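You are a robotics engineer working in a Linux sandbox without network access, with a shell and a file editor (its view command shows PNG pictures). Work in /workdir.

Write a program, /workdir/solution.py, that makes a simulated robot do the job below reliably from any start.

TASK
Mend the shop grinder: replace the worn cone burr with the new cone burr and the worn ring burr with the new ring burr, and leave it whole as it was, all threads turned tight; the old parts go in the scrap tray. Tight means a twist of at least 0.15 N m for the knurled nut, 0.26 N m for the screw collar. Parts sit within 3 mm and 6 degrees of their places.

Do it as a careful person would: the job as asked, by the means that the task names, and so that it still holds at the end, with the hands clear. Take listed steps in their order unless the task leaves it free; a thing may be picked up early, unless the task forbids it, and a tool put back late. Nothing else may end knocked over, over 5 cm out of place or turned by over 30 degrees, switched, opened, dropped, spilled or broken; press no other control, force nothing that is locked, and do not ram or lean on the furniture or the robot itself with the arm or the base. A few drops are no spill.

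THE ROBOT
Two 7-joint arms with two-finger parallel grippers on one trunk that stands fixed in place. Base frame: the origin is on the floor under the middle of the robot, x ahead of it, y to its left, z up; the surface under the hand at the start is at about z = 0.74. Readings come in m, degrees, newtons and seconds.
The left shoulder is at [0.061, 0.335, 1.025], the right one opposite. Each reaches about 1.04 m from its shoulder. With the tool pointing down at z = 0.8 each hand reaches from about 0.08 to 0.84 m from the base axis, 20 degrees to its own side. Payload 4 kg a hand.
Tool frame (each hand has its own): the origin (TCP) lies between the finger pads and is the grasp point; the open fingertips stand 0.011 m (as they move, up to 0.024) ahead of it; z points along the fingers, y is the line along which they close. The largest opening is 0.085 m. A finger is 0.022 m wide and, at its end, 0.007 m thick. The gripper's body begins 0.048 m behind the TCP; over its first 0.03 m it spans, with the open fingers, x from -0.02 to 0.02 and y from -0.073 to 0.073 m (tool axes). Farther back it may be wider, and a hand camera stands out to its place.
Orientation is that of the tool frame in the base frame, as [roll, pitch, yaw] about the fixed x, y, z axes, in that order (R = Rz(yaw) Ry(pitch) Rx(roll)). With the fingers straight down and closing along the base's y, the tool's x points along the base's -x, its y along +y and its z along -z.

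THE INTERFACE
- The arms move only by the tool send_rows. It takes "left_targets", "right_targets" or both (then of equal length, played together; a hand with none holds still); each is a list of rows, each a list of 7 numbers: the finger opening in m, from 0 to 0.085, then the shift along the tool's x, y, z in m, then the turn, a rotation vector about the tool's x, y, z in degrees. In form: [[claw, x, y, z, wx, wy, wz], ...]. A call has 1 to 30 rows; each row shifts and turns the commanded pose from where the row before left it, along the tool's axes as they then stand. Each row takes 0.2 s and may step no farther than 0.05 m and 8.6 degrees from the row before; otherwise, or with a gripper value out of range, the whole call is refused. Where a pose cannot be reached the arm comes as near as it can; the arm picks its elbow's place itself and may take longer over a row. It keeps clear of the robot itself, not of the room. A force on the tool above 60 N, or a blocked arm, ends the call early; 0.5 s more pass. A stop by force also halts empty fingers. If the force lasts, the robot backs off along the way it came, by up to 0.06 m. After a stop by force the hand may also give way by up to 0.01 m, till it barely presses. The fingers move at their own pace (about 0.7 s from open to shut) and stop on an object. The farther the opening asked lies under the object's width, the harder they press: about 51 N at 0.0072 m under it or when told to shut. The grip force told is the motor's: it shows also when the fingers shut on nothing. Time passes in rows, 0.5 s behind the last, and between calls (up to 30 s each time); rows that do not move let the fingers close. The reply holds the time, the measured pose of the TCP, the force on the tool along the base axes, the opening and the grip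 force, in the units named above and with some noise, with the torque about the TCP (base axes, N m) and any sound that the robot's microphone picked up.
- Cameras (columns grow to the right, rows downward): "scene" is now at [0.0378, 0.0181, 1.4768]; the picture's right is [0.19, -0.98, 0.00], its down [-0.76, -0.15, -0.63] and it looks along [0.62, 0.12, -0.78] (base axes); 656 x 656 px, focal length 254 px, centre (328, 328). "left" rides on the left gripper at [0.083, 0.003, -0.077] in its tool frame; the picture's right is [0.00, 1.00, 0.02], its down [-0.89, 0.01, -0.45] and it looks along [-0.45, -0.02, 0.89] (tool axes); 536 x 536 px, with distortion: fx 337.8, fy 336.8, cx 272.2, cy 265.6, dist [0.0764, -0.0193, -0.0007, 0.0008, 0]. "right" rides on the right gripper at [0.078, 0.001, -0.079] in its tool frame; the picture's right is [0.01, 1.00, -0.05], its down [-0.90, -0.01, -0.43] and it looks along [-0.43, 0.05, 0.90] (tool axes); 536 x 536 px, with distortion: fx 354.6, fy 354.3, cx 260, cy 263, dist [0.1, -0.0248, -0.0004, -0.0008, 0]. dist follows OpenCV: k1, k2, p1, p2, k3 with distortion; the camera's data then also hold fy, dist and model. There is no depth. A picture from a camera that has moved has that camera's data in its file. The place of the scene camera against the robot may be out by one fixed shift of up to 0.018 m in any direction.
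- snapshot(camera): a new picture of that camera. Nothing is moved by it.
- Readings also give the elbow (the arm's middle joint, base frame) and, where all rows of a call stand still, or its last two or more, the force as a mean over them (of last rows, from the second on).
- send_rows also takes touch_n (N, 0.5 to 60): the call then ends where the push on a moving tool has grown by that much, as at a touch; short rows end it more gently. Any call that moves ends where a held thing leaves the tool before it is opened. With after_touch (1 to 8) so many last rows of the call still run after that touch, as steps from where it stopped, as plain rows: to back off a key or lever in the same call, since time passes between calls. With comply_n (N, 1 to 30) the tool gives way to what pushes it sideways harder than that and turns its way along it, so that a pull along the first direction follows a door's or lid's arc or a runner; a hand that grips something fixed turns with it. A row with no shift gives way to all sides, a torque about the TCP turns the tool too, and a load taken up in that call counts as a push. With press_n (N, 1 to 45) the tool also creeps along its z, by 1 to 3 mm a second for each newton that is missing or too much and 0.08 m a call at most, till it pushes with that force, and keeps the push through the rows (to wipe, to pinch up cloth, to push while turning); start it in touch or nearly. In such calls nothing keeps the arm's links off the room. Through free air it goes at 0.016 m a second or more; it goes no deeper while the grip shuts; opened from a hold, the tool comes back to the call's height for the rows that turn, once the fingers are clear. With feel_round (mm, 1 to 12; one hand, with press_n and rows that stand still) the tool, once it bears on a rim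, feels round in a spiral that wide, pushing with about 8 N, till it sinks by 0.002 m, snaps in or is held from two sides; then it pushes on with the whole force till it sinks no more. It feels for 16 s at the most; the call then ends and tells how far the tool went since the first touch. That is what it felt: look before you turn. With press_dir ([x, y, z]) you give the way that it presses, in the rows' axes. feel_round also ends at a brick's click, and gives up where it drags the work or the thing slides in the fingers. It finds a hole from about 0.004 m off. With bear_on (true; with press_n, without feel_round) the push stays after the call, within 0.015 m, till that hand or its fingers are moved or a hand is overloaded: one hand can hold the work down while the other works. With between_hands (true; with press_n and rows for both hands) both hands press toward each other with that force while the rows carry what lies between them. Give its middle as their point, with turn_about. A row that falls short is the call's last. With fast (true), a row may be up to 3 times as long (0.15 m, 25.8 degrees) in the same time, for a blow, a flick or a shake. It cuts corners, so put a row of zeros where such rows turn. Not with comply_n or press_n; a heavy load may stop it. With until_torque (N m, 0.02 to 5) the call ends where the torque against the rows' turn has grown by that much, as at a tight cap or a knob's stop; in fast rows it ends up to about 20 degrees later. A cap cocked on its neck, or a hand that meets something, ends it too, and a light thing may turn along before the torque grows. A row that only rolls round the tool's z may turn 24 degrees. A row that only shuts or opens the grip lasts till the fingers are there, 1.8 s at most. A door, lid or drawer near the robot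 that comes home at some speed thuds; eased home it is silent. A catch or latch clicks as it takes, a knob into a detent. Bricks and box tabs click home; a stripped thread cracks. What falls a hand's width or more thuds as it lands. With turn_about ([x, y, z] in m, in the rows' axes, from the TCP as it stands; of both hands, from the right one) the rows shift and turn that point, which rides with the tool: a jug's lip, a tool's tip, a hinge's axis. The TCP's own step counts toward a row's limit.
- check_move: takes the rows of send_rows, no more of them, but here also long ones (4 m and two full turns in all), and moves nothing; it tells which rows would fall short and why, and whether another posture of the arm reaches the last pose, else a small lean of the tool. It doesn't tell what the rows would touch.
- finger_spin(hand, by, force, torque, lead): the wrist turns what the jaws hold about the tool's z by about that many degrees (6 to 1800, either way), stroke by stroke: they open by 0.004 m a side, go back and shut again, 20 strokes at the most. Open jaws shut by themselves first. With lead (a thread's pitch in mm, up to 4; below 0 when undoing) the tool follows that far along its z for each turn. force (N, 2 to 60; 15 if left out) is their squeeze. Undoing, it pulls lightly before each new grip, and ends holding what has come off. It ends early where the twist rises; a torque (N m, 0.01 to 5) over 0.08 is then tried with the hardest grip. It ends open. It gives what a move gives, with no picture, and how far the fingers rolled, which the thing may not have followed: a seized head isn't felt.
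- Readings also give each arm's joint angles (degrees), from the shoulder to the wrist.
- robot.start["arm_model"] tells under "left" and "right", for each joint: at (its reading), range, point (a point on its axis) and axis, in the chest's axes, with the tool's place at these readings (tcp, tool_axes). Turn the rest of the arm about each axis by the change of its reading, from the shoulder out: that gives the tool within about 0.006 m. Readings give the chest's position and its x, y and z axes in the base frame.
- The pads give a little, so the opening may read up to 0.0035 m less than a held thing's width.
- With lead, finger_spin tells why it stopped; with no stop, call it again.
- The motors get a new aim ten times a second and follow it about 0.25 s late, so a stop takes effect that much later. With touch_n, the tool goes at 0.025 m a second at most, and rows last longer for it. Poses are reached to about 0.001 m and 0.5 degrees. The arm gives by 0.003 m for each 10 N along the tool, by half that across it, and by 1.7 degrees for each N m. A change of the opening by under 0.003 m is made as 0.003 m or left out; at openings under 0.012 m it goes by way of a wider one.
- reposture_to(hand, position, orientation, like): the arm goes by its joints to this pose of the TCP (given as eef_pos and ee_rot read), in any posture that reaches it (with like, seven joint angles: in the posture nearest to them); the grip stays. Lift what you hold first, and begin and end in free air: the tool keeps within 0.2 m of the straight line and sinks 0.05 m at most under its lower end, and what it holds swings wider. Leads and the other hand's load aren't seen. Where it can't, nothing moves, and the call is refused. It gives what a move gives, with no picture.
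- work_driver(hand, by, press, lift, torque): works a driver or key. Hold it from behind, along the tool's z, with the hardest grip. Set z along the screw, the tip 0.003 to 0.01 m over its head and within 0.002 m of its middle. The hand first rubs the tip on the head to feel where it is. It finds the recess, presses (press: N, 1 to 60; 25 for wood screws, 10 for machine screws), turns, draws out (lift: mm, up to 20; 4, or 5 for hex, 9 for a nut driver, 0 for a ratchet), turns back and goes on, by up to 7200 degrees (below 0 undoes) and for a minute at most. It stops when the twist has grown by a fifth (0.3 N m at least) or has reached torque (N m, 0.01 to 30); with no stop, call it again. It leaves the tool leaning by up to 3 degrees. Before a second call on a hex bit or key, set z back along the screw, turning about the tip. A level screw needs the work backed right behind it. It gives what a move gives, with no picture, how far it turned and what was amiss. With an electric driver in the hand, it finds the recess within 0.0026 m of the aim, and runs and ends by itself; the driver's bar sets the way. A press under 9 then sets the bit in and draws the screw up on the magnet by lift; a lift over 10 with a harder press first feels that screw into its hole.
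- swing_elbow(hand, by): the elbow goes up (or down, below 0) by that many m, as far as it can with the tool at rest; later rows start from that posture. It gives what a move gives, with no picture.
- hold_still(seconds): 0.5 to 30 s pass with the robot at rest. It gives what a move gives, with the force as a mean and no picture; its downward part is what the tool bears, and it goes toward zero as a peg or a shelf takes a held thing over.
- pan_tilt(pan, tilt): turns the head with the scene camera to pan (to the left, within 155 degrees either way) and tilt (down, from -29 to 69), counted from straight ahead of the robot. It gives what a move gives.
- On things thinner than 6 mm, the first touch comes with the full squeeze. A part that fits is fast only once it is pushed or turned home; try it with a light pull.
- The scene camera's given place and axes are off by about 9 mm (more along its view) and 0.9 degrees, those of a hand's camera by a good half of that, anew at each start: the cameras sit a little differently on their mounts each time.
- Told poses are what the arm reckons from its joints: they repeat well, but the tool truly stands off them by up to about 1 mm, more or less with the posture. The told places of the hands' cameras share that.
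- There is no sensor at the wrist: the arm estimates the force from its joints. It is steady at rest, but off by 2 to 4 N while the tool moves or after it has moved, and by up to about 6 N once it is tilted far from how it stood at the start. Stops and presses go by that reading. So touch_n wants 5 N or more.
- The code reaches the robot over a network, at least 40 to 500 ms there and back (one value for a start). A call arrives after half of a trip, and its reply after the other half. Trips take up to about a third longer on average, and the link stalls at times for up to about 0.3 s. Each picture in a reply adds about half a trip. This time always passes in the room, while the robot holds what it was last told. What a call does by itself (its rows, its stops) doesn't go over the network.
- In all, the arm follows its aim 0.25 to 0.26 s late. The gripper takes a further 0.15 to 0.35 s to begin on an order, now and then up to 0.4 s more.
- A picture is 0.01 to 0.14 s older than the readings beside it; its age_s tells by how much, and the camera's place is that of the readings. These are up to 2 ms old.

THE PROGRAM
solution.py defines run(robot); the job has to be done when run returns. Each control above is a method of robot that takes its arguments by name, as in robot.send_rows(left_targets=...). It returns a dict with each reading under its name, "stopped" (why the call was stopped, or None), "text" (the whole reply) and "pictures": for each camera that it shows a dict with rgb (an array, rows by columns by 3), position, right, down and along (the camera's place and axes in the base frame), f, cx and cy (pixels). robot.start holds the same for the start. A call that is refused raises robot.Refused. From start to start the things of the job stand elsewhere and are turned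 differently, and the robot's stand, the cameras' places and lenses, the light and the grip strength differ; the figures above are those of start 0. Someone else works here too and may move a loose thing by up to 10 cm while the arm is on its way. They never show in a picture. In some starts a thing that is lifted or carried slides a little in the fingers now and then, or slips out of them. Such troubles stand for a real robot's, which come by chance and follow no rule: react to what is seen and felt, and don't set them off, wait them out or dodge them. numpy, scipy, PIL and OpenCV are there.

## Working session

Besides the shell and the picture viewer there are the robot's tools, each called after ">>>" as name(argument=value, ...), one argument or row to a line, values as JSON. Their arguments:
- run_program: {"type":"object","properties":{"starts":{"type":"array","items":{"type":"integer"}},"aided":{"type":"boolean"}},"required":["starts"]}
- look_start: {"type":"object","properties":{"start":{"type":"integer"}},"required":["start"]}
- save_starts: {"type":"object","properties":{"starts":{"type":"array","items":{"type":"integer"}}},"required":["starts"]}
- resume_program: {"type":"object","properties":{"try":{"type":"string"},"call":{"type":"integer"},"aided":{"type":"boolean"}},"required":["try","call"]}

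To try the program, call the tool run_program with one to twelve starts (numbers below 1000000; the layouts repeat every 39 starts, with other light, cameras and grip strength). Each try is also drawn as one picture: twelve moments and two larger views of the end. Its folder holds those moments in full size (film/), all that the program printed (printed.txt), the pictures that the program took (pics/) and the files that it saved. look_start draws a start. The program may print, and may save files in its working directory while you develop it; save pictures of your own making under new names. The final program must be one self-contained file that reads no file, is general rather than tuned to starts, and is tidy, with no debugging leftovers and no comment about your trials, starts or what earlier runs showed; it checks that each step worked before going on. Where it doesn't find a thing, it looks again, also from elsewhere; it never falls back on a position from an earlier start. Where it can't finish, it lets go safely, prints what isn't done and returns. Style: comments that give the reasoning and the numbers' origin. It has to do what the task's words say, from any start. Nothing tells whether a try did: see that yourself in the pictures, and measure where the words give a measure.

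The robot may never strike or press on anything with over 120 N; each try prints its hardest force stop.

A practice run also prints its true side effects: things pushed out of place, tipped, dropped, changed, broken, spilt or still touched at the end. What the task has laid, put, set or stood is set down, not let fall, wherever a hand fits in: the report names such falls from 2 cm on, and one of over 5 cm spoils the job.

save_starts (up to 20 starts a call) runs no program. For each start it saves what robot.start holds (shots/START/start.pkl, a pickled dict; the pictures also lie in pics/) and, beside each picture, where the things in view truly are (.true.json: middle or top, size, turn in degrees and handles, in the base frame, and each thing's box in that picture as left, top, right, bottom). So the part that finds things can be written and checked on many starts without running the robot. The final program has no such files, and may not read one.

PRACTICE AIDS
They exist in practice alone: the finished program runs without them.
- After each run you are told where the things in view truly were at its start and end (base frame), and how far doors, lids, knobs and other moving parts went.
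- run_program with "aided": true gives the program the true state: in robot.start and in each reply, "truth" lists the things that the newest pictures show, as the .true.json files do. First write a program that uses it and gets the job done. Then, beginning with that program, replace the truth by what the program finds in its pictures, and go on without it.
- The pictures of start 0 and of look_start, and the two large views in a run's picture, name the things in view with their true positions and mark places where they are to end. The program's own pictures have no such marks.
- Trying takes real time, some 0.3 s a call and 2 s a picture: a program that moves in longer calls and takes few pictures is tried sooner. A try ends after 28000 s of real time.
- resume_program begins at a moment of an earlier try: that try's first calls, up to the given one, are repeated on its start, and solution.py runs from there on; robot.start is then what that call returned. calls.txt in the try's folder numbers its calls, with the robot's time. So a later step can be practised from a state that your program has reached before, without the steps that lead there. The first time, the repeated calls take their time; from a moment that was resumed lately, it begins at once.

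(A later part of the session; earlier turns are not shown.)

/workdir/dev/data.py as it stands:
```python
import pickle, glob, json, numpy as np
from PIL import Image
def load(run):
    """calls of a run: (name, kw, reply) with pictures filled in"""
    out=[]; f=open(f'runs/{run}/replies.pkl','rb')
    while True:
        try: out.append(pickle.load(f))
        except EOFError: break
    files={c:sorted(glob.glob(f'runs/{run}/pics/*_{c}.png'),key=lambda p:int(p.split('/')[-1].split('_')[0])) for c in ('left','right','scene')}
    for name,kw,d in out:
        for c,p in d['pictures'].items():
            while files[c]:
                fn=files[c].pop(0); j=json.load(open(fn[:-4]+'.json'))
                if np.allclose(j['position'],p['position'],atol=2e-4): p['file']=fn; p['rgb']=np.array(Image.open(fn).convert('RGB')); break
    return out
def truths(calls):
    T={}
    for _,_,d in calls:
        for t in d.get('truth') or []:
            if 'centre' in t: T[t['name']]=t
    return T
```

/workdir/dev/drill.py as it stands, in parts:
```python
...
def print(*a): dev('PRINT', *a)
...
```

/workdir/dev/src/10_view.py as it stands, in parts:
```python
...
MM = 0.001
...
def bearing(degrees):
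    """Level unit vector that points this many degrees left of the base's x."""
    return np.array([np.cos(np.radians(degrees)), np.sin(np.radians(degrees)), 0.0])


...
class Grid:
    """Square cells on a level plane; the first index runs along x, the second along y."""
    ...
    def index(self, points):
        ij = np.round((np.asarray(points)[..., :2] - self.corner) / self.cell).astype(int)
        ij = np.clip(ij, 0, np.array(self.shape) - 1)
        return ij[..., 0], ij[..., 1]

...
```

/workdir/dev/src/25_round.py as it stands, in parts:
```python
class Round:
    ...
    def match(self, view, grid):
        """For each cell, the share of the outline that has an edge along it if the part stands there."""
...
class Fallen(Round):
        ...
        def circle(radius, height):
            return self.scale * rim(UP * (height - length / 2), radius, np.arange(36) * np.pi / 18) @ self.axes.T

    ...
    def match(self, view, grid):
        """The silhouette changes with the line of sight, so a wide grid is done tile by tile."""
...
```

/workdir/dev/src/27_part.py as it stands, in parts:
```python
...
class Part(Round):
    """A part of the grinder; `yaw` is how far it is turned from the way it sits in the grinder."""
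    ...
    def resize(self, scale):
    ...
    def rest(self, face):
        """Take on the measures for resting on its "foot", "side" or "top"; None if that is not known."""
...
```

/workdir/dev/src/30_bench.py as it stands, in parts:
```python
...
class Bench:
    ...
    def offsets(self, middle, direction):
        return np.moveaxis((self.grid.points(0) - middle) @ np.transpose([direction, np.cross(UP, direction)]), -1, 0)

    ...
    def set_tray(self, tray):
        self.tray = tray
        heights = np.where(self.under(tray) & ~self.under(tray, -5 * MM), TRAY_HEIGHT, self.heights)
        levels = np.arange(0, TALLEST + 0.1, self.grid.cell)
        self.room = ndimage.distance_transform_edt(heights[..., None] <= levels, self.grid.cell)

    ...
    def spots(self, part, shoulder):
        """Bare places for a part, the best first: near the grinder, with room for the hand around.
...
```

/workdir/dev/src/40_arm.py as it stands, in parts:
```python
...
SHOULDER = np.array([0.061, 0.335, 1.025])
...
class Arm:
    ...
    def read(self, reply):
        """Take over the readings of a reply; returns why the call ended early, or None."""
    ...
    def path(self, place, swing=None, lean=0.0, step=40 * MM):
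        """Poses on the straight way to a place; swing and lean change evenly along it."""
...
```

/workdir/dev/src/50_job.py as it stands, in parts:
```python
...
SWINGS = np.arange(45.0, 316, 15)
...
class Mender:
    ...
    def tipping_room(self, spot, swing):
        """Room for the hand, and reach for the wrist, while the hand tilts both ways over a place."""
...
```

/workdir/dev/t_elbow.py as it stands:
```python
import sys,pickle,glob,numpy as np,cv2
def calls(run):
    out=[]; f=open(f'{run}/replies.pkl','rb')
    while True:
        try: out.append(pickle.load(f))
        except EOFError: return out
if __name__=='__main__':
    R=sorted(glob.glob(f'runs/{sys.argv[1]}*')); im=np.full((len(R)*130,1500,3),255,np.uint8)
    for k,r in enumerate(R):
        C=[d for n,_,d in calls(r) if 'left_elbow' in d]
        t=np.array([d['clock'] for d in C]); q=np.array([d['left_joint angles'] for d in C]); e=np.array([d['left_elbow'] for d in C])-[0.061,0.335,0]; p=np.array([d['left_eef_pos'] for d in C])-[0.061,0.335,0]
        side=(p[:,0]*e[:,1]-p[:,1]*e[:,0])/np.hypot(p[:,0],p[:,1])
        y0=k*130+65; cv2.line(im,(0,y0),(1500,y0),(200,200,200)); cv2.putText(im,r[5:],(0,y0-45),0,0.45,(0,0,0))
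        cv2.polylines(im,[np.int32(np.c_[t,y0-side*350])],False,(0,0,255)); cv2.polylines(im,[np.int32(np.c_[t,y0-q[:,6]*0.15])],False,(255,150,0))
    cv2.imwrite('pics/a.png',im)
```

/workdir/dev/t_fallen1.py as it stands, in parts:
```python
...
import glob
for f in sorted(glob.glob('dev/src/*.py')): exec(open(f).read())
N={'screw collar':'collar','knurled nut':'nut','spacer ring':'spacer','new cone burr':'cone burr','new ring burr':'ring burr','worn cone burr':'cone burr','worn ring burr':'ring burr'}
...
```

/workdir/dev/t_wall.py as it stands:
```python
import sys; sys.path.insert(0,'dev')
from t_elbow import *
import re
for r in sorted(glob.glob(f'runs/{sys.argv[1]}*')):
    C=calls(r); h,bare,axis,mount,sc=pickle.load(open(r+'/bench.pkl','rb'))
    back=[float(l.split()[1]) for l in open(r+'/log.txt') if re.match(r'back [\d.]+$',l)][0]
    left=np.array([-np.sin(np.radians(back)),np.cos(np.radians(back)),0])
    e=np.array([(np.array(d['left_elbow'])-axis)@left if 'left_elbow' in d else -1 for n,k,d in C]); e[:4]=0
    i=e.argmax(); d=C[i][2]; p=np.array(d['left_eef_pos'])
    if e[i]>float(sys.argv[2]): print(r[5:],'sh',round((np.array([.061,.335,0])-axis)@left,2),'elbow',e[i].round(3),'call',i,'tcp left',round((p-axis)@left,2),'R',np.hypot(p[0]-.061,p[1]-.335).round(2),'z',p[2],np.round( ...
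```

```bash
cd /workdir && grep -n "swing_elbow" -r dev/*.py | head; grep -l "swing_elbow\|swin " runs/*/calls.txt | head; cat > /tmp/e.py <<'E'
import sys; sys.path.insert(0,'dev')
import pickle,re,glob,numpy as np
from scipy.spatial.transform import Rotation as R
from t_elbow import calls
S=np.array([.061,.335,1.025])
for r in sorted(glob.glob('runs/027*')):
    C=calls(r); h,bare,axis,mount,sc=pickle.load(open(r+'/bench.pkl','rb'))
    back=[float(l.split()[1]) for l in open(r+'/log.txt') if re.match(r'back -?[\d.]+$',l)][0]
    left=np.array([-np.sin(np.radians(back)),np.cos(np.radians(back)),0])
    print(r,'shoulder left',round((S-axis)@left,3)); k=0
    for i,(n,kw,d) in enumerate(C):
        if i<300 or 'left_elbow' not in d: continue
        rows=kw.get('left_targets')
        if not rows or len(rows)<10 or abs(abs(rows[3][5])-2.95)>0.1: continue
        A=R.from_euler('xyz',d['left_ee_rot'],degrees=True).as_matrix(); p=np.array(d['left_eef_pos']); w=p-.31*A[:,2]; e=np.array(d['left_elbow'])
        u=(w-S)*[1,1,0]; u/=np.linalg.norm(u); s=np.cross([0,0,1],u)
        k+=1
        if k<=9: print(i,'R %.2f'%np.hypot(*(p-S)[:2]),'wristR %.2f'%np.linalg.norm(w-S),'z',A[:,2].round(2),'wrist left %.2f'%((w-axis)@left),'elbow off plane %.2f'%((e-S)@s),'elbow left %.2f'%((e-axis)@left),np.round(d['left_joint angles']))
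E
python /tmp/e.py
```

```text
dev/p5.py:12:    a.take(robot.swing_elbow(hand='left',by=0.3)); j('swing'); a.log('sw')
dev/p5.py:14:    a.take(robot.swing_elbow(hand='left',by=0.3)); j('swing')
runs/008_start0/calls.txt
runs/027_start32 shoulder left 0.167
459 R 0.44 wristR 0.43 z [ 0.53  0.33 -0.78] wrist left -0.26 elbow off plane 0.01 elbow left -0.13 [ 68.  45.  -2. 110.  56.  50.  32.]
523 R 0.44 wristR 0.53 z [-0.52 -0.32 -0.79] wrist left -0.10 elbow off plane 0.08 elbow left 0.07 [  9.  55. -21.  89. -15.  62. 133.]
592 R 0.41 wristR 0.41 z [ 0.5   0.36 -0.79] wrist left -0.23 elbow off plane -0.01 elbow left -0.12 [ 71.  42.   5. 115.  51.  45.  34.]
652 R 0.44 wristR 0.44 z [ 0.5   0.35 -0.79] wrist left -0.26 elbow off plane -0.01 elbow left -0.13 [ 68.  45.   3. 109.  52.  47.  36.]
718 R 0.41 wristR 0.41 z [ 0.49  0.36 -0.79] wrist left -0.23 elbow off plane -0.01 elbow left -0.11 [ 70.  42.   4. 115.  51.  46.  34.]
756 R 0.45 wristR 0.54 z [-0.5  -0.35 -0.79] wrist left -0.07 elbow off plane 0.12 elbow left 0.12 [ -1.  59. -34.  87.  -4.  61. 123.]
817 R 0.45 wristR 0.54 z [-0.5  -0.36 -0.79] wrist left -0.07 elbow off plane 0.02 elbow left 0.04 [ 14.  53.  -6.  87. -28.  68. 142.]
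855 R 0.44 wristR 0.44 z [ 0.5   0.36 -0.79] wrist left -0.26 elbow off plane -0.15 elbow left -0.17 [ 93.  52.  42. 110.  11.  33.  73.]
924 R 0.46 wristR 0.50 z [ 0.41  0.46 -0.79] wrist left -0.32 elbow off plane -0.00 elbow left -0.14 [66. 49.  2. 96. 40. 59. 39.]
runs/027_start33 shoulder left 0.15
436 R 0.39 wristR 0.34 z [ 0.55  0.28 -0.79] wrist left -0.17 elbow off plane -0.12 elbow left -0.14 [ 88.  43.  35. 129.  51.  19.  43.]
497 R 0.40 wristR 0.52 z [-0.55 -0.28 -0.79] wrist left -0.04 elbow off plane 0.10 elbow left 0.12 [ -3.  55. -27.  90.  -5.  67. 137.]
603 R 0.32 wristR 0.41 z [-0.25 -0.56 -0.79] wrist left 0.23 elbow off plane 0.08 elbow left 0.28 [-34.  45. -21. 112. -18.  52. 144.]
679 R 0.32 wristR 0.42 z [-0.25 -0.56 -0.79] wrist left 0.23 elbow off plane -0.04 elbow left 0.17 [-11.  42.  12. 113. -38.  62. 166.]
runs/027_start35 shoulder left 0.193
485 R 0.57 wristR 0.64 z [-0.51 -0.34 -0.79] wrist left -0.04 elbow off plane 0.07 elbow left 0.12 [ 13.  67. -26.  58.  -9.  77. 122.]
546 R 0.57 wristR 0.65 z [-0.51 -0.34 -0.79] wrist left -0.04 elbow off plane 0.05 elbow left 0.10 [ 17.  66. -16.  58. -18.  78. 127.]
615 R 0.53 wristR 0.65 z [ 0.06  0.62 -0.79] wrist left -0.30 elbow off plane -0.05 elbow left -0.13 [60. 65. 21. 57. 10. 85. 47.]
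686 R 0.52 wristR 0.46 z [-0.07 -0.62 -0.78] wrist left 0.11 elbow off plane 0.13 elbow left 0.27 [-10.  54. -36. 104. -23.  26. 105.]
752 R 0.53 wristR 0.65 z [ 0.06  0.61 -0.79] wrist left -0.30 elbow off plane -0.02 elbow left -0.11 [56. 64. 10. 57. 18. 87. 42.]
790 R 0.53 wristR 0.65 z [ 0.07  0.61 -0.79] wrist left -0.30 elbow off plane -0.02 elbow left -0.11 [55. 65. 10. 58. 18. 86. 41.]
854 R 0.52 wristR 0.46 z [-0.08 -0.61 -0.79] wrist left 0.11 elbow off plane 0.07 elbow left 0.20 [  1.  48. -18. 103. -47.  35. 124.]
892 R 0.52 wristR 0.46 z [-0.07 -0.62 -0.78] wrist left 0.11 elbow off plane 0.08 elbow left 0.22 [ -2.  50. -22. 103. -43.  32. 122.]
995 R 0.60 wristR 0.67 z [ 0.3   0.53 -0.79] wrist left -0.38 elbow off plane -0.00 elbow left -0.14 [62. 67.  3. 50. 29. 85. 51.]
runs/027_start36 shoulder left 0.174
425 R 0.50 wristR 0.54 z [-0.4  -0.47 -0.79] wrist left -0.10 elbow off plane 0.16 elbow left 0.14 [ -7.  64. -46.  85.   5.  54. 104.]
489 R 0.50 wristR 0.54 z [-0.39 -0.48 -0.79] wrist left -0.10 elbow off plane 0.03 elbow left 0.03 [ 12.  54.  -8.  86. -33.  60. 133.]
561 R 0.53 wristR 0.52 z [ 0.47  0.4  -0.79] wrist left -0.31 elbow off plane -0.00 elbow left -0.13 [57. 50.  2. 93. 47. 53. 49.]
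623 R 0.53 wristR 0.52 z [ 0.46  0.4  -0.79] wrist left -0.31 elbow off plane -0.10 elbow left -0.17 [75. 54. 31. 94. 20. 42. 70.]
692 R 0.53 wristR 0.62 z [-0.47 -0.41 -0.78] wrist left -0.11 elbow off plane 0.09 elbow left 0.08 [  2.  64. -28.  66.  -8.  74. 123.]
731 R 0.52 wristR 0.51 z [ 0.47  0.4  -0.79] wrist left -0.31 elbow off plane -0.05 elbow left -0.15 [67. 51. 17. 94. 35. 46. 58.]
790 R 0.53 wristR 0.62 z [-0.47 -0.41 -0.78] wrist left -0.11 elbow off plane 0.09 elbow left 0.08 [  2.  64. -28.  67.  -9.  73. 123.]
829 R 0.53 wristR 0.52 z [ 0.47  0.4  -0.79] wrist left -0.31 elbow off plane -0.06 elbow left -0.15 [67. 51. 18. 94. 35. 46. 58.]
898 R 0.48 wristR 0.60 z [-0.58 -0.19 -0.79] wrist left -0.19 elbow off plane 0.07 elbow left 0.01 [ 14.  61. -22.  70.  -8.  78. 136.]
```

```bash
cd /workdir && cat dev/p5.py; cat runs/008_start0/log.txt | cut -c1-400 | head -40; cat runs/008_start0/printed.txt | head -20
```

```text
def run(robot):
    a = Arm(robot, 'left')
    def j(tag): print(tag, a.d['clock'], round(a.yaw()%360), a.d['left_joint angles'], a.d['left_elbow'], np.round((a.p-a.q)*1000,1))
    a.go([0.5,0.1,1.0],120) if 0 else None
    j('start')
    for st in (8,24):
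        for k in range(4): roll(a,-48,step=st); j(f'-{st}')
        for k in range(6): roll(a,48,step=st); j(f'+{st}')
        for k in range(2): roll(a,-48,step=st); j(f'-{st}')
    roll(a,-180,step=24); j('-180')
    a.jaw(0.085,5); j('still')
    a.take(robot.swing_elbow(hand='left',by=0.3)); j('swing'); a.log('sw')
    roll(a,270,step=24); j('+270')
    a.take(robot.swing_elbow(hand='left',by=0.3)); j('swing')
    roll(a,-270,step=24,fast=True); j('-270 fast')
    roll(a,270,step=24,fast=True); j('+270 fast')
    roll(a,-120,step=4); j('-120 slow'); roll(a,-120,step=4); j('-120 slow')
start 32.5 120 [25.0, 39.9, 5.8, 53.5, -3.6, 86.6, 39.7] [0.3071, 0.2211, 1.3471] [0. 0. 0.]
-8 34.4 168 [29.9, 40.2, 17.2, 53.6, -10.8, 87.5, -4.0] [0.3, 0.1991, 1.3451] [-0.2  0.3  0.7]
-8 36.9 216 [33.9, 40.8, 26.6, 54.0, -16.9, 88.3, -48.4] [0.2939, 0.18, 1.3409] [-0.7  0.3  1.2]
-8 38.7 264 [38.4, 42.3, 38.0, 54.4, -24.3, 89.8, -92.3] [0.2887, 0.1579, 1.3331] [-0.4  0.8  1.2]
-8 40.4 312 [41.7, 44.1, 47.0, 54.5, -30.4, 91.6, -137.1] [0.286, 0.1379, 1.324] [-0.3  0.3  0.7]
+8 42.4 264 [37.6, 42.0, 36.2, 54.3, -23.2, 89.5, -92.8] [0.2891, 0.162, 1.3351] [-0.4  1.3  1.4]
+8 44.1 216 [33.9, 40.9, 26.9, 53.9, -17.2, 88.5, -48.1] [0.2941, 0.1801, 1.3411] [-0.5  1.1  1.3]
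+8 45.9 168 [29.3, 40.0, 15.9, 53.7, -10.1, 87.4, -4.0] [0.2999, 0.202, 1.3458] [-0.7  1.3  1.4]
+8 47.6 120 [25.6, 39.6, 7.3, 53.7, -4.6, 86.7, 40.4] [0.3049, 0.2189, 1.348] [-0.6  1.5  1.7]
+8 49.4 72 [20.9, 40.0, -3.7, 53.4, 2.7, 86.6, 84.5] [0.3141, 0.2389, 1.3468] [-0.1  1.1  0. ]
+8 51.2 24 [16.2, 40.7, -14.6, 53.1, 9.7, 87.0, 128.6] [0.324, 0.259, 1.3451] [-0.1  1.8  1.2]
-8 53.1 72 [21.2, 39.9, -2.9, 53.3, 1.9, 86.7, 84.5] [0.314, 0.238, 1.348] [-0.6  0.3  1.4]
-8 55.1 120 [25.3, 39.8, 6.6, 53.4, -4.0, 86.9, 40.1] [0.3061, 0.219, 1.3481] [-0.7  0.8  1.6]
-24 56.3 168 [40.3, 43.3, 43.5, 54.5, -28.3, 91.0, 5.8] [0.2871, 0.1461, 1.328] [-1.   0.4  1. ]
-24 57.6 216 [43.9, 45.6, 54.2, 55.0, -35.5, 93.2, -38.2] [0.285, 0.1249, 1.315] [-0.8  0.8  1. ]
-24 59.0 264 [46.9, 48.7, 64.9, 55.1, -43.1, 96.5, -82.3] [0.2851, 0.102, 1.2982] [-0.5  1.   1.1]
-24 60.4 312 [49.1, 52.4, 75.8, 55.4, -51.4, 100.4, -126.5] [0.289, 0.0819, 1.2761] [-0.6  0.7  1.1]
+24 61.6 264 [39.9, 43.1, 42.3, 54.4, -27.3, 90.7, -90.2] [0.2879, 0.1489, 1.3288] [-0.3  0.9  1.3]
+24 62.8 216 [25.1, 39.9, 6.1, 53.2, -3.7, 87.1, -56.0] [0.3071, 0.2201, 1.347] [-0.1  1.   1.8]
+24 64.1 168 [10.4, 43.0, -29.7, 52.3, 20.0, 88.9, -21.2] [0.3411, 0.2852, 1.335] [-0.2  1.5  1.2]
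+24 65.3 120 [1.8, 49.6, -58.2, 52.2, 40.8, 94.4, 16.3] [0.377, 0.3279, 1.301] [-0.3  1.3  1.7]
+24 66.7 72 [0.3, 52.6, -67.2, 52.0, 47.9, 97.4, 61.1] [0.3909, 0.3379, 1.2849] [-0.4  0.9  1.5]
+24 68.1 24 [-0.9, 56.6, -77.8, 52.0, 56.7, 101.5, 105.6] [0.408, 0.3458, 1.2619] [-0.4  0.8  0.7]
-24 69.3 72 [5.5, 46.1, -44.4, 51.8, 30.3, 91.5, 69.2] [0.3591, 0.308, 1.3199] [0.  1.2 1.9]
-24 70.7 120 [18.7, 40.5, -9.0, 52.7, 6.0, 87.2, 34.2] [0.32, 0.248, 1.3452] [-0.2  0.4  1.4]
-180 74.1 300 [44.1, 45.7, 54.6, 54.9, -35.7, 93.2, -122.2] [0.2839, 0.123, 1.315] [-0.3  0.7  1.4]
still 75.7 300 [44.1, 45.7, 54.4, 54.9, -35.6, 93.2, -121.9] [0.285, 0.1239, 1.3151] [-0.4  0.7  1.1]
swing 77.3 300 [34.9, 41.0, 28.8, 54.3, -18.2, 88.3, -131.5] [0.292, 0.1758, 1.341] [-0.4  0.7  1.3]
sw: t=77.3 p=[0.5996 0.1063 1.0209] rot=[179.7, 0.0, 119.7] w=0.0852 g=0.1 F=[-0.2  0.2  1.1] T=[ 0.01 -0.06 -0.06]   ['left hand out of reach, approached as far as the arm can: row 1']
+270 82.3 30 [1.4, 50.8, -61.3, 51.8, 43.2, 95.7, 105.1] [0.3821, 0.331, 1.295] [-0.6  0.9  1.4]
swing 84.5 30 [13.7, 41.6, -20.8, 52.5, 13.7, 87.9, 120.1] [0.3309, 0.27, 1.3408] [-0.5  0.8  1.1]
-270 fast 89.6 300 [42.9, 44.9, 50.6, 54.6, -32.9, 92.5, -123.6] [0.2859, 0.1311, 1.3191] [-0.6  0.4  1.1]
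+270 fast 94.4 30 [4.3, 47.1, -48.6, 52.1, 33.5, 92.2, 109.7] [0.3649, 0.3149, 1.3149] [-0.7  1.   0.6]
-120 slow 101.0 150 [12.5, 42.1, -24.1, 52.4, 16.0, 88.2, -1.1] [0.3351, 0.275, 1.3389] [-0.1  0.5  0.9]
-120 slow 107.5 270 [23.8, 39.9, 3.1, 53.3, -1.9, 86.9, -111.2] [0.3091, 0.2261, 1.3479] [-0.6  0.8  1. ]
```

```bash
cd /workdir && python dev/t_wall.py 024 0.22; cat dev/t_map.py | head -50; grep -n "^VS\|^tray" runs/027_start33/log.txt | sed -n 1,40p | cut -c1-170
```

```text
import sys,time; sys.path.insert(0,'dev')
from data import *
for f in sorted(glob.glob('dev/src/[123]*.py')): exec(open(f).read())
ims=[]
for run in sorted(p[5:] for p in glob.glob('runs/01[78]_*')):
    C=load(run); mount,foot,scale=pickle.load(open(f'runs/{run}/cal.pkl','rb')); T=truths(C)
    V=[View(d['pictures']['left'],mount) for n,_,d in C if n=='snapshot' and 'left' in d['pictures']]
    axis=foot-UP*0.236*scale; g=Grid(axis+[0.02,-0.05,0],[0.36,0.47],0.004)
    H,tab=carve(V[:9],g,axis)
    im=cv2.applyColorMap(np.uint8(H/0.3*255),cv2.COLORMAP_TURBO)[...,::-1].copy(); im[tab]=0
    im=cv2.resize(im[::-1,::-1],None,fx=2,fy=2,interpolation=cv2.INTER_NEAREST)
    for n,t in T.items():
        if n in('leaflet','washing-up liquid','thick bleach bottle','chaff brush','tumbler') or 'jug' in n:
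            i,j=g.index(t['centre']); p=(int(2*(g.shape[1]-j)),int(2*(g.shape[0]-i))); cv2.circle(im,p,3,(255,255,255),-1); cv2.putText(im,f"{n[:4]}{t['size'][2]*100:.0f}",(p[0]+15,p[1]-15),0,0.45,(255,255,255))
    cv2.putText(im,run,(5,15),0,0.5,(255,255,255)); ims.append(im)
Image.fromarray(np.vstack([np.hstack(ims[i:i+4]) for i in range(0,16,4)])).save('pics/a.png')
55:VS lid [0.5388 0.2503 0.9901] [ 0.8 -0.7  0.1]
85:VS new ring burr [0.6322 0.1288 0.7476] [-1.8 -2.2 -0.4]
87:VS new cone burr [0.5347 0.1258 0.7476] [-0.3 -3.2 -0.4]
138:VS lid [0.4473 0.4077 0.7477] [ 0.3 -0.3 -0.3]
153:VS hopper [0.5386 0.2502 0.9082] [ 0.6 -0.8  1.2]
201:VS hopper [0.4557 0.0038 0.7484] [-0.3 -1.2  0.4]
368:VS collar [0.6196 0.0199 0.7488] [ 0.6 -1.1  0.8]
375:tray (array([0.6233, 0.4497, 0.7476]), array([-0.2203,  0.9754,  0.    ]), array([0.0778, 0.0567])) (array([0.6236, 0.4496, 0.7476]), array([-0.2169,  0.9762,  0.    
428:VS worn ring burr [0.6188 0.469  0.7524] [ 0.8 -1.   0.4]
435:tray (array([0.6235, 0.4496, 0.7476]), array([-0.2216,  0.9751,  0.    ]), array([0.0777, 0.0567])) (array([0.6233, 0.4497, 0.7476]), array([-0.2203,  0.9754,  0.    
576:VS nut [0.4067 0.1356 0.7484] [ 0.7 -0.4  0.4]
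632:VS spacer [0.4551 0.1322 0.7479] [ 1.1 -1.8 -0.1]
639:tray (array([0.6234, 0.4497, 0.7476]), array([-0.2216,  0.9751,  0.    ]), array([0.0779, 0.0566])) (array([0.6235, 0.4496, 0.7476]), array([-0.2216,  0.9751,  0.    
691:VS worn cone burr [0.6319 0.4145 0.7525] [ 0.9 -0.5  0.5]
698:tray (array([0.6235, 0.4496, 0.7476]), array([-0.2203,  0.9754,  0.    ]), array([0.0779, 0.0567])) (array([0.6234, 0.4497, 0.7476]), array([-0.2216,  0.9751,  0.    
712:VS nut [0.4073 0.1353 0.7479] [ 1.3 -0.7 -0.1]
747:VS nut [0.3917 0.1198 0.748 ] [ 0.7 -0.2 -0. ]
851:VS nut [0.391  0.1197 0.7477] [ 1.  -0.3  4.7]
884:VS nut [0.3899 0.1194 0.7476] [ 0.9 -1.6 -0.4]
919:VS nut [0.3954 0.1398 0.7478] [ 1.4 -1.2 -0.2]
939:VS new cone burr [0.5354 0.1278 0.748 ] [ 0.4 -1.2 -0. ]
966:VS new cone burr [0.3635 0.2279 0.7503] [-171.5   98.9    2.3]
993:VS new ring burr [0.6344 0.1296 0.748 ] [ 0.4 -1.4 -0. ]
1032:VS new ring burr [0.3714 0.2837 0.7476] [ 0.4 -0.3 -0.4]
1146:VS new ring burr [0.3702 0.2842 0.7492] [2.2 3.2 2.2]
1179:VS new ring burr [0.3698 0.2826 0.7477] [1.8 1.6 0.7]
1206:VS new ring burr [0.6636 0.1917 0.748 ] [295.6 -89.3   1. ]
1228:VS new ring burr [0.6634 0.1915 0.748 ] [295.4 -89.5   1. ]
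1256:VS new ring burr [0.3714 0.2835 0.7475] [3.4 2.5 0.5]
1281:VS spacer [0.4547 0.1327 0.7476] [ 0.7 -1.3 -0.4]
1311:VS spacer [0.5793 0.1039 0.748 ] [125.3 -30.1   0. ]
1328:VS collar [0.6196 0.0195 0.7481] [ 0.6 -1.5  0.1]
1369:VS collar [0.6634 0.0522 0.7483] [ 0.4 -1.8  0.3]
1385:VS new cone burr [0.3632 0.2279 0.7479] [ 0.2 -0.1 -0.1]
```

```bash
cd /workdir && cat > dev/t_tip.py <<'E'
import sys,time,re; sys.path.insert(0,'dev')
from data import *
def dev(*a): pass
for f in sorted(glob.glob('dev/src/*.py')): exec(open(f).read())
def state(run):
    h,bare,axis,mount,sc=pickle.load(open(run+'/bench.pkl','rb')); L=open(run+'/log.txt').read().split('\n')
    m=object.__new__(Mender); a=m.arm=object.__new__(Arm); a.shoulder=SHOULDER; a.held=None
    m.axis=axis; m.back=[float(l.split()[1]) for l in L if re.match(r'back -?[\d.]+$',l)][0]
    t=[l for l in L if l.startswith('tray (')][0]; tray=eval(t[5:t.index(') (')+1].replace('array','np.array'))
    parts={}
    for l in L:
        if l.startswith('DRILL') or l.startswith('carry new cone'): break
        g=re.match(r'VS ([a-z ]+) \[(.*?)\]',l)
        if g:
            n=g.group(1); k=n.replace('new ','').replace('worn ',''); p=parts.setdefault(n,Part(k,axis,sc,n[:-len(k)].strip())); p.foot=np.array(g.group(2).split(),float)
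    b=m.bench=object.__new__(Bench); b.axis=axis; b.parts=list(parts.values()); b.grid=Grid(axis + [0.02, -0.05, 0], [0.38, 0.48], 4 * MM); b.heights=h; b.bare=bare
    ahead,aside=b.offsets(axis,bearing(m.back)); b.left_edge=np.percentile(aside[bare],99.8); b.inland=ahead-np.percentile(ahead[bare],1); b.set_tray(tray)
    return m,parts
def draw(m,marks=()):
    b=m.bench; g=b.grid
    im=cv2.applyColorMap(np.uint8(b.heights/0.3*255),cv2.COLORMAP_TURBO)[...,::-1].copy(); im[b.bare]=(90,90,90)
    im=cv2.resize(im[::-1,::-1],None,fx=1.6,fy=1.6,interpolation=cv2.INTER_NEAREST)
    def px(p): i,j=g.index(p); return (int(1.6*(g.shape[1]-j)),int(1.6*(g.shape[0]-i)))
    for p in b.parts: cv2.circle(im,px(p.foot),int(p.radius/g.cell*1.6),(255,255,255),-1)
    for p in marks: cv2.circle(im,px(p),2,(0,255,0),-1)
    return im
if __name__=='__main__':
  ims=[]
  for run in sorted(sum((glob.glob(f'runs/{r}*') for r in sys.argv[1:]),[])):
    m,parts=state(run); a=m.arm; out=[]; marks=[]; t=time.time()
    for n,face in [('nut','side'),('spacer','side'),('new cone burr','side'),('new ring burr','top'),('collar','side')]:
        p=parts[n]; p.rest(face); a.held=p; a.hold=p.in_jaws+[0,0,p.waist]
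        w=max(((s,sw) for s in m.bench.spots(p,a.shoulder) for sw in SWINGS),key=lambda w:m.tipping_room(*w))
        out.append(round(m.tipping_room(*w)/MM)); marks.append(w[0]); p.rest('foot')
    print(run[5:],out,'edge',[round(m.bench.inland[m.bench.grid.index(parts[n].foot)]*100) for n in ('lid','hopper','collar','nut','spacer','new cone burr','new ring burr')],round(m.bench.inland[m.bench.grid.index(m.axis)]*100),round(time.time()-t,1))
    im=draw(m,marks); cv2.putText(im,run[9:],(5,15),0,0.5,(255,255,255)); ims.append(im)
  while len(ims)%4: ims.append(0*ims[0])
  Image.fromarray(np.vstack([np.hstack(ims[i:i+4]) for i in range(0,len(ims),4)])).save('/tmp/a.png')
E
python dev/t_tip.py 024 027
```

```text
024_start54 [6, 7, 5, 10, 3] edge [11, 32, 37, 4, 22, 28, 28] 19 5.6
024_start55 [5, 9, 9, 8, 15] edge [25, 34, 6, 6, 20, 15, 23] 19 4.1
024_start56 [8, 8, 8, 5, -3] edge [14, 6, 25, 5, 6, 13, 19] 19 3.3
024_start57 [15, 15, 15, 15, 15] edge [12, 26, 6, 32, 5, 14, 14] 19 4.8
024_start58 [9, 8, 9, 4, 12] edge [11, 13, 4, 3, 17, 13, 24] 19 4.1
024_start59 [-3, -4, 2, -11, 7] edge [12, 7, 4, 3, 20, 4, 20] 19 4.1
024_start60 [-14, -8, -14, -12, -16] edge [17, 23, 14, 11, 12, 35, 12] 24 2.6
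024_start61 [15, 15, 15, 13, 15] edge [9, 33, 5, 24, 20, 17, 11] 19 5.0
024_start63 [8, 9, 5, 0, 8] edge [14, 7, 4, 3, 3, 23, 17] 19 3.4
024_start65 [7, 7, 7, 0, -2] edge [8, 5, 17, 18, 23, 21, 15] 19 2.2
024_start66 [11, 10, 11, 3, 15] edge [11, 30, 5, 5, 16, 10, 18] 19 6.2
024_start69 [5, 8, 4, 4, 4] edge [13, 18, 33, 9, 4, 29, 4] 19 5.0
027_start32 [15, 15, 15, 15, 15] edge [32, 34, 15, 13, 19, 12, 22] 19 5.8
027_start33 [4, 3, 3, 3, 1] edge [12, 7, 24, 4, 9, 17, 26] 19 6.2
027_start35 [15, 15, 15, 12, 9] edge [15, 20, 5, 5, 4, 7, 30] 19 3.4
027_start36 [15, 15, 15, 15, 15] edge [14, 41, 5, 19, 24, 13, 25] 19 6.5
```

View /tmp/a.png

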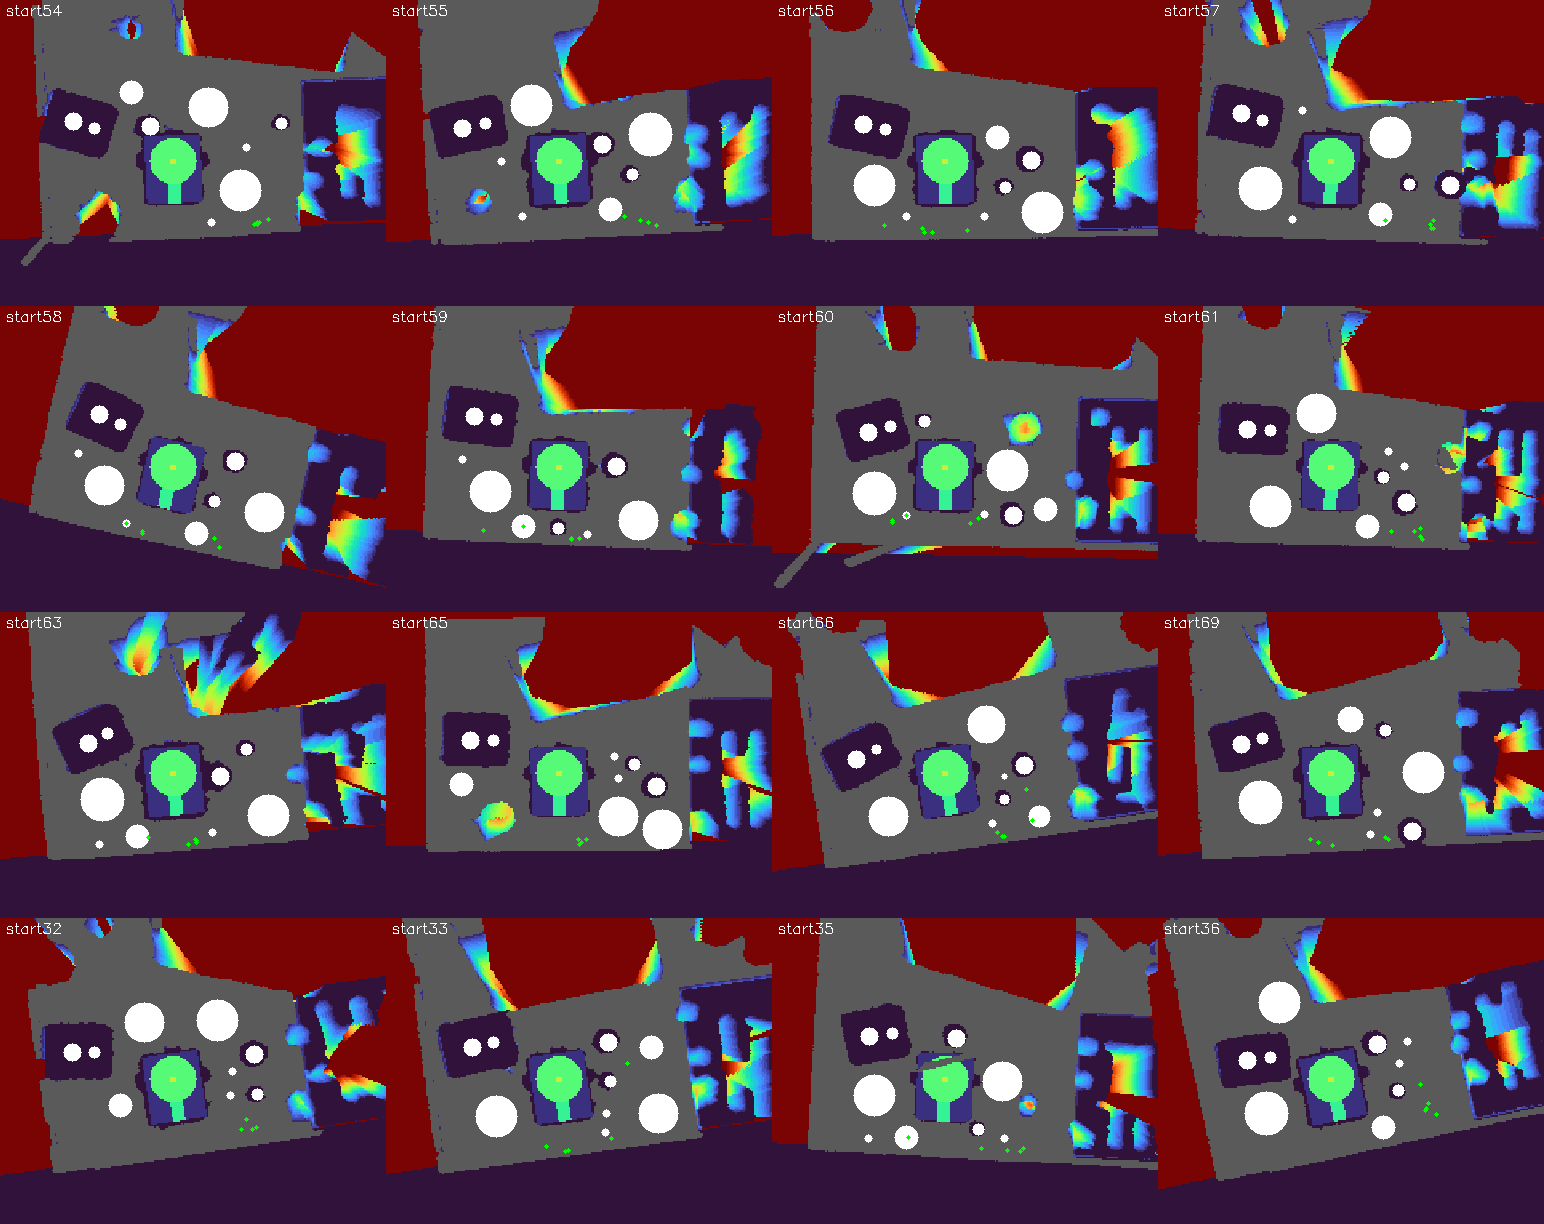

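```bash
cd /workdir && cat dev/falls.py; for r in 020 021 022 024 025 027; do python dev/falls.py $r; done
```

```text
import re,sys,glob
N={'lid': 'hopper lid', 'hopper': 'bean hopper', 'collar': 'screw collar', 'nut': 'knurled nut', 'spacer': 'spacer ring'}
for f in sorted(glob.glob(f'runs/{sys.argv[1]}*/log.txt')):
  L=open(f).read().split('\n')
  for i,l in enumerate(L):
    m=re.match(r'PRINT.*as the (.*) slipped',l)
    if m:
        n=N.get(m.group(1),m.group(1))
        prev=[x for x in L[max(0,i-12):i] if ' send ' in x]
        print(f.split('/')[1],n,'INJ' if any('INJECT' in x for x in L[i-6:i]) else 'real',[re.search(r'p=\[[^]]*\]',x).group(0) for x in prev[-3:]])
        for x in L[i:]:
            if x.strip().startswith('= '+n): print('   ',x.strip()[:140]); break
021_start28 worn ring burr real ['p=[0.6284 0.0095 0.9265]', 'p=[0.6283 0.0101 0.966]', 'p=[0.7833 0.2128 0.9662]']
    = worn ring burr [0.793, 0.226, 0.764] yaw -76.0 tilt 0 [0.753, 0.776]
021_start31 hopper lid real ['p=[0.5231 -0.044 0.7734]', 'p=[0.5224 -0.0436 0.7928]', 'p=[0.5218 -0.0439 0.8945]']
    = hopper lid [0.519, -0.045, 0.768] yaw -113.0 tilt 0 [0.751, 0.785]
022_start12 bean hopper real ['p=[0.4407 0.3472 0.8838]', 'p=[0.4413 0.3471 1.1147]', 'p=[0.7108 0.1812 1.1147]']
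    = bean hopper [0.756, 0.092, 0.792] yaw -63.0 tilt 62 [0.716, 0.867]
024_start54 knurled nut real ['p=[0.5757 0.2665 0.943]', 'p=[0.5748 0.2663 0.9673]', 'p=[0.4717 0.2019 0.9671]']
    = knurled nut [0.41, 0.174, 0.756] yaw 34.0 tilt 0 [0.747, 0.764]
024_start54 spacer ring real ['p=[0.5745 0.2665 0.9537]', 'p=[0.5739 0.2664 0.9635]', 'p=[0.599 0.1421 0.9626]']
    = spacer ring [0.613, 0.072, 0.751] yaw -14.0 tilt 180 [0.747, 0.755]
024_start57 knurled nut real ['p=[0.7114 0.2734 0.7589]', 'p=[0.7123 0.2737 0.7791]', 'p=[0.7118 0.2737 0.8752]']
024_start66 worn ring burr real ['p=[0.5796 0.2597 0.8922]', 'p=[0.5797 0.2596 0.9145]', 'p=[0.5799 0.2596 0.9211]']
    = worn ring burr [0.58, 0.26, 0.865] yaw -77.0 tilt 0 [0.854, 0.876]
025_start32 spacer ring real ['p=[0.6928 0.3338 0.7864]', 'p=[0.6925 0.3341 0.9609]', 'p=[0.5687 0.2656 0.9605]']
    = spacer ring [0.604, 0.283, 0.743] yaw 55.0 tilt 0 [0.739, 0.746]
027_start33 new cone burr real ['p=[0.3636 0.2278 0.7859]', 'p=[0.3639 0.2279 0.8051]', 'p=[0.3635 0.2273 0.945]']
    = new cone burr [0.85, -0.534, 0.021] yaw 74.0 tilt 101 [-0.001, 0.043]
```

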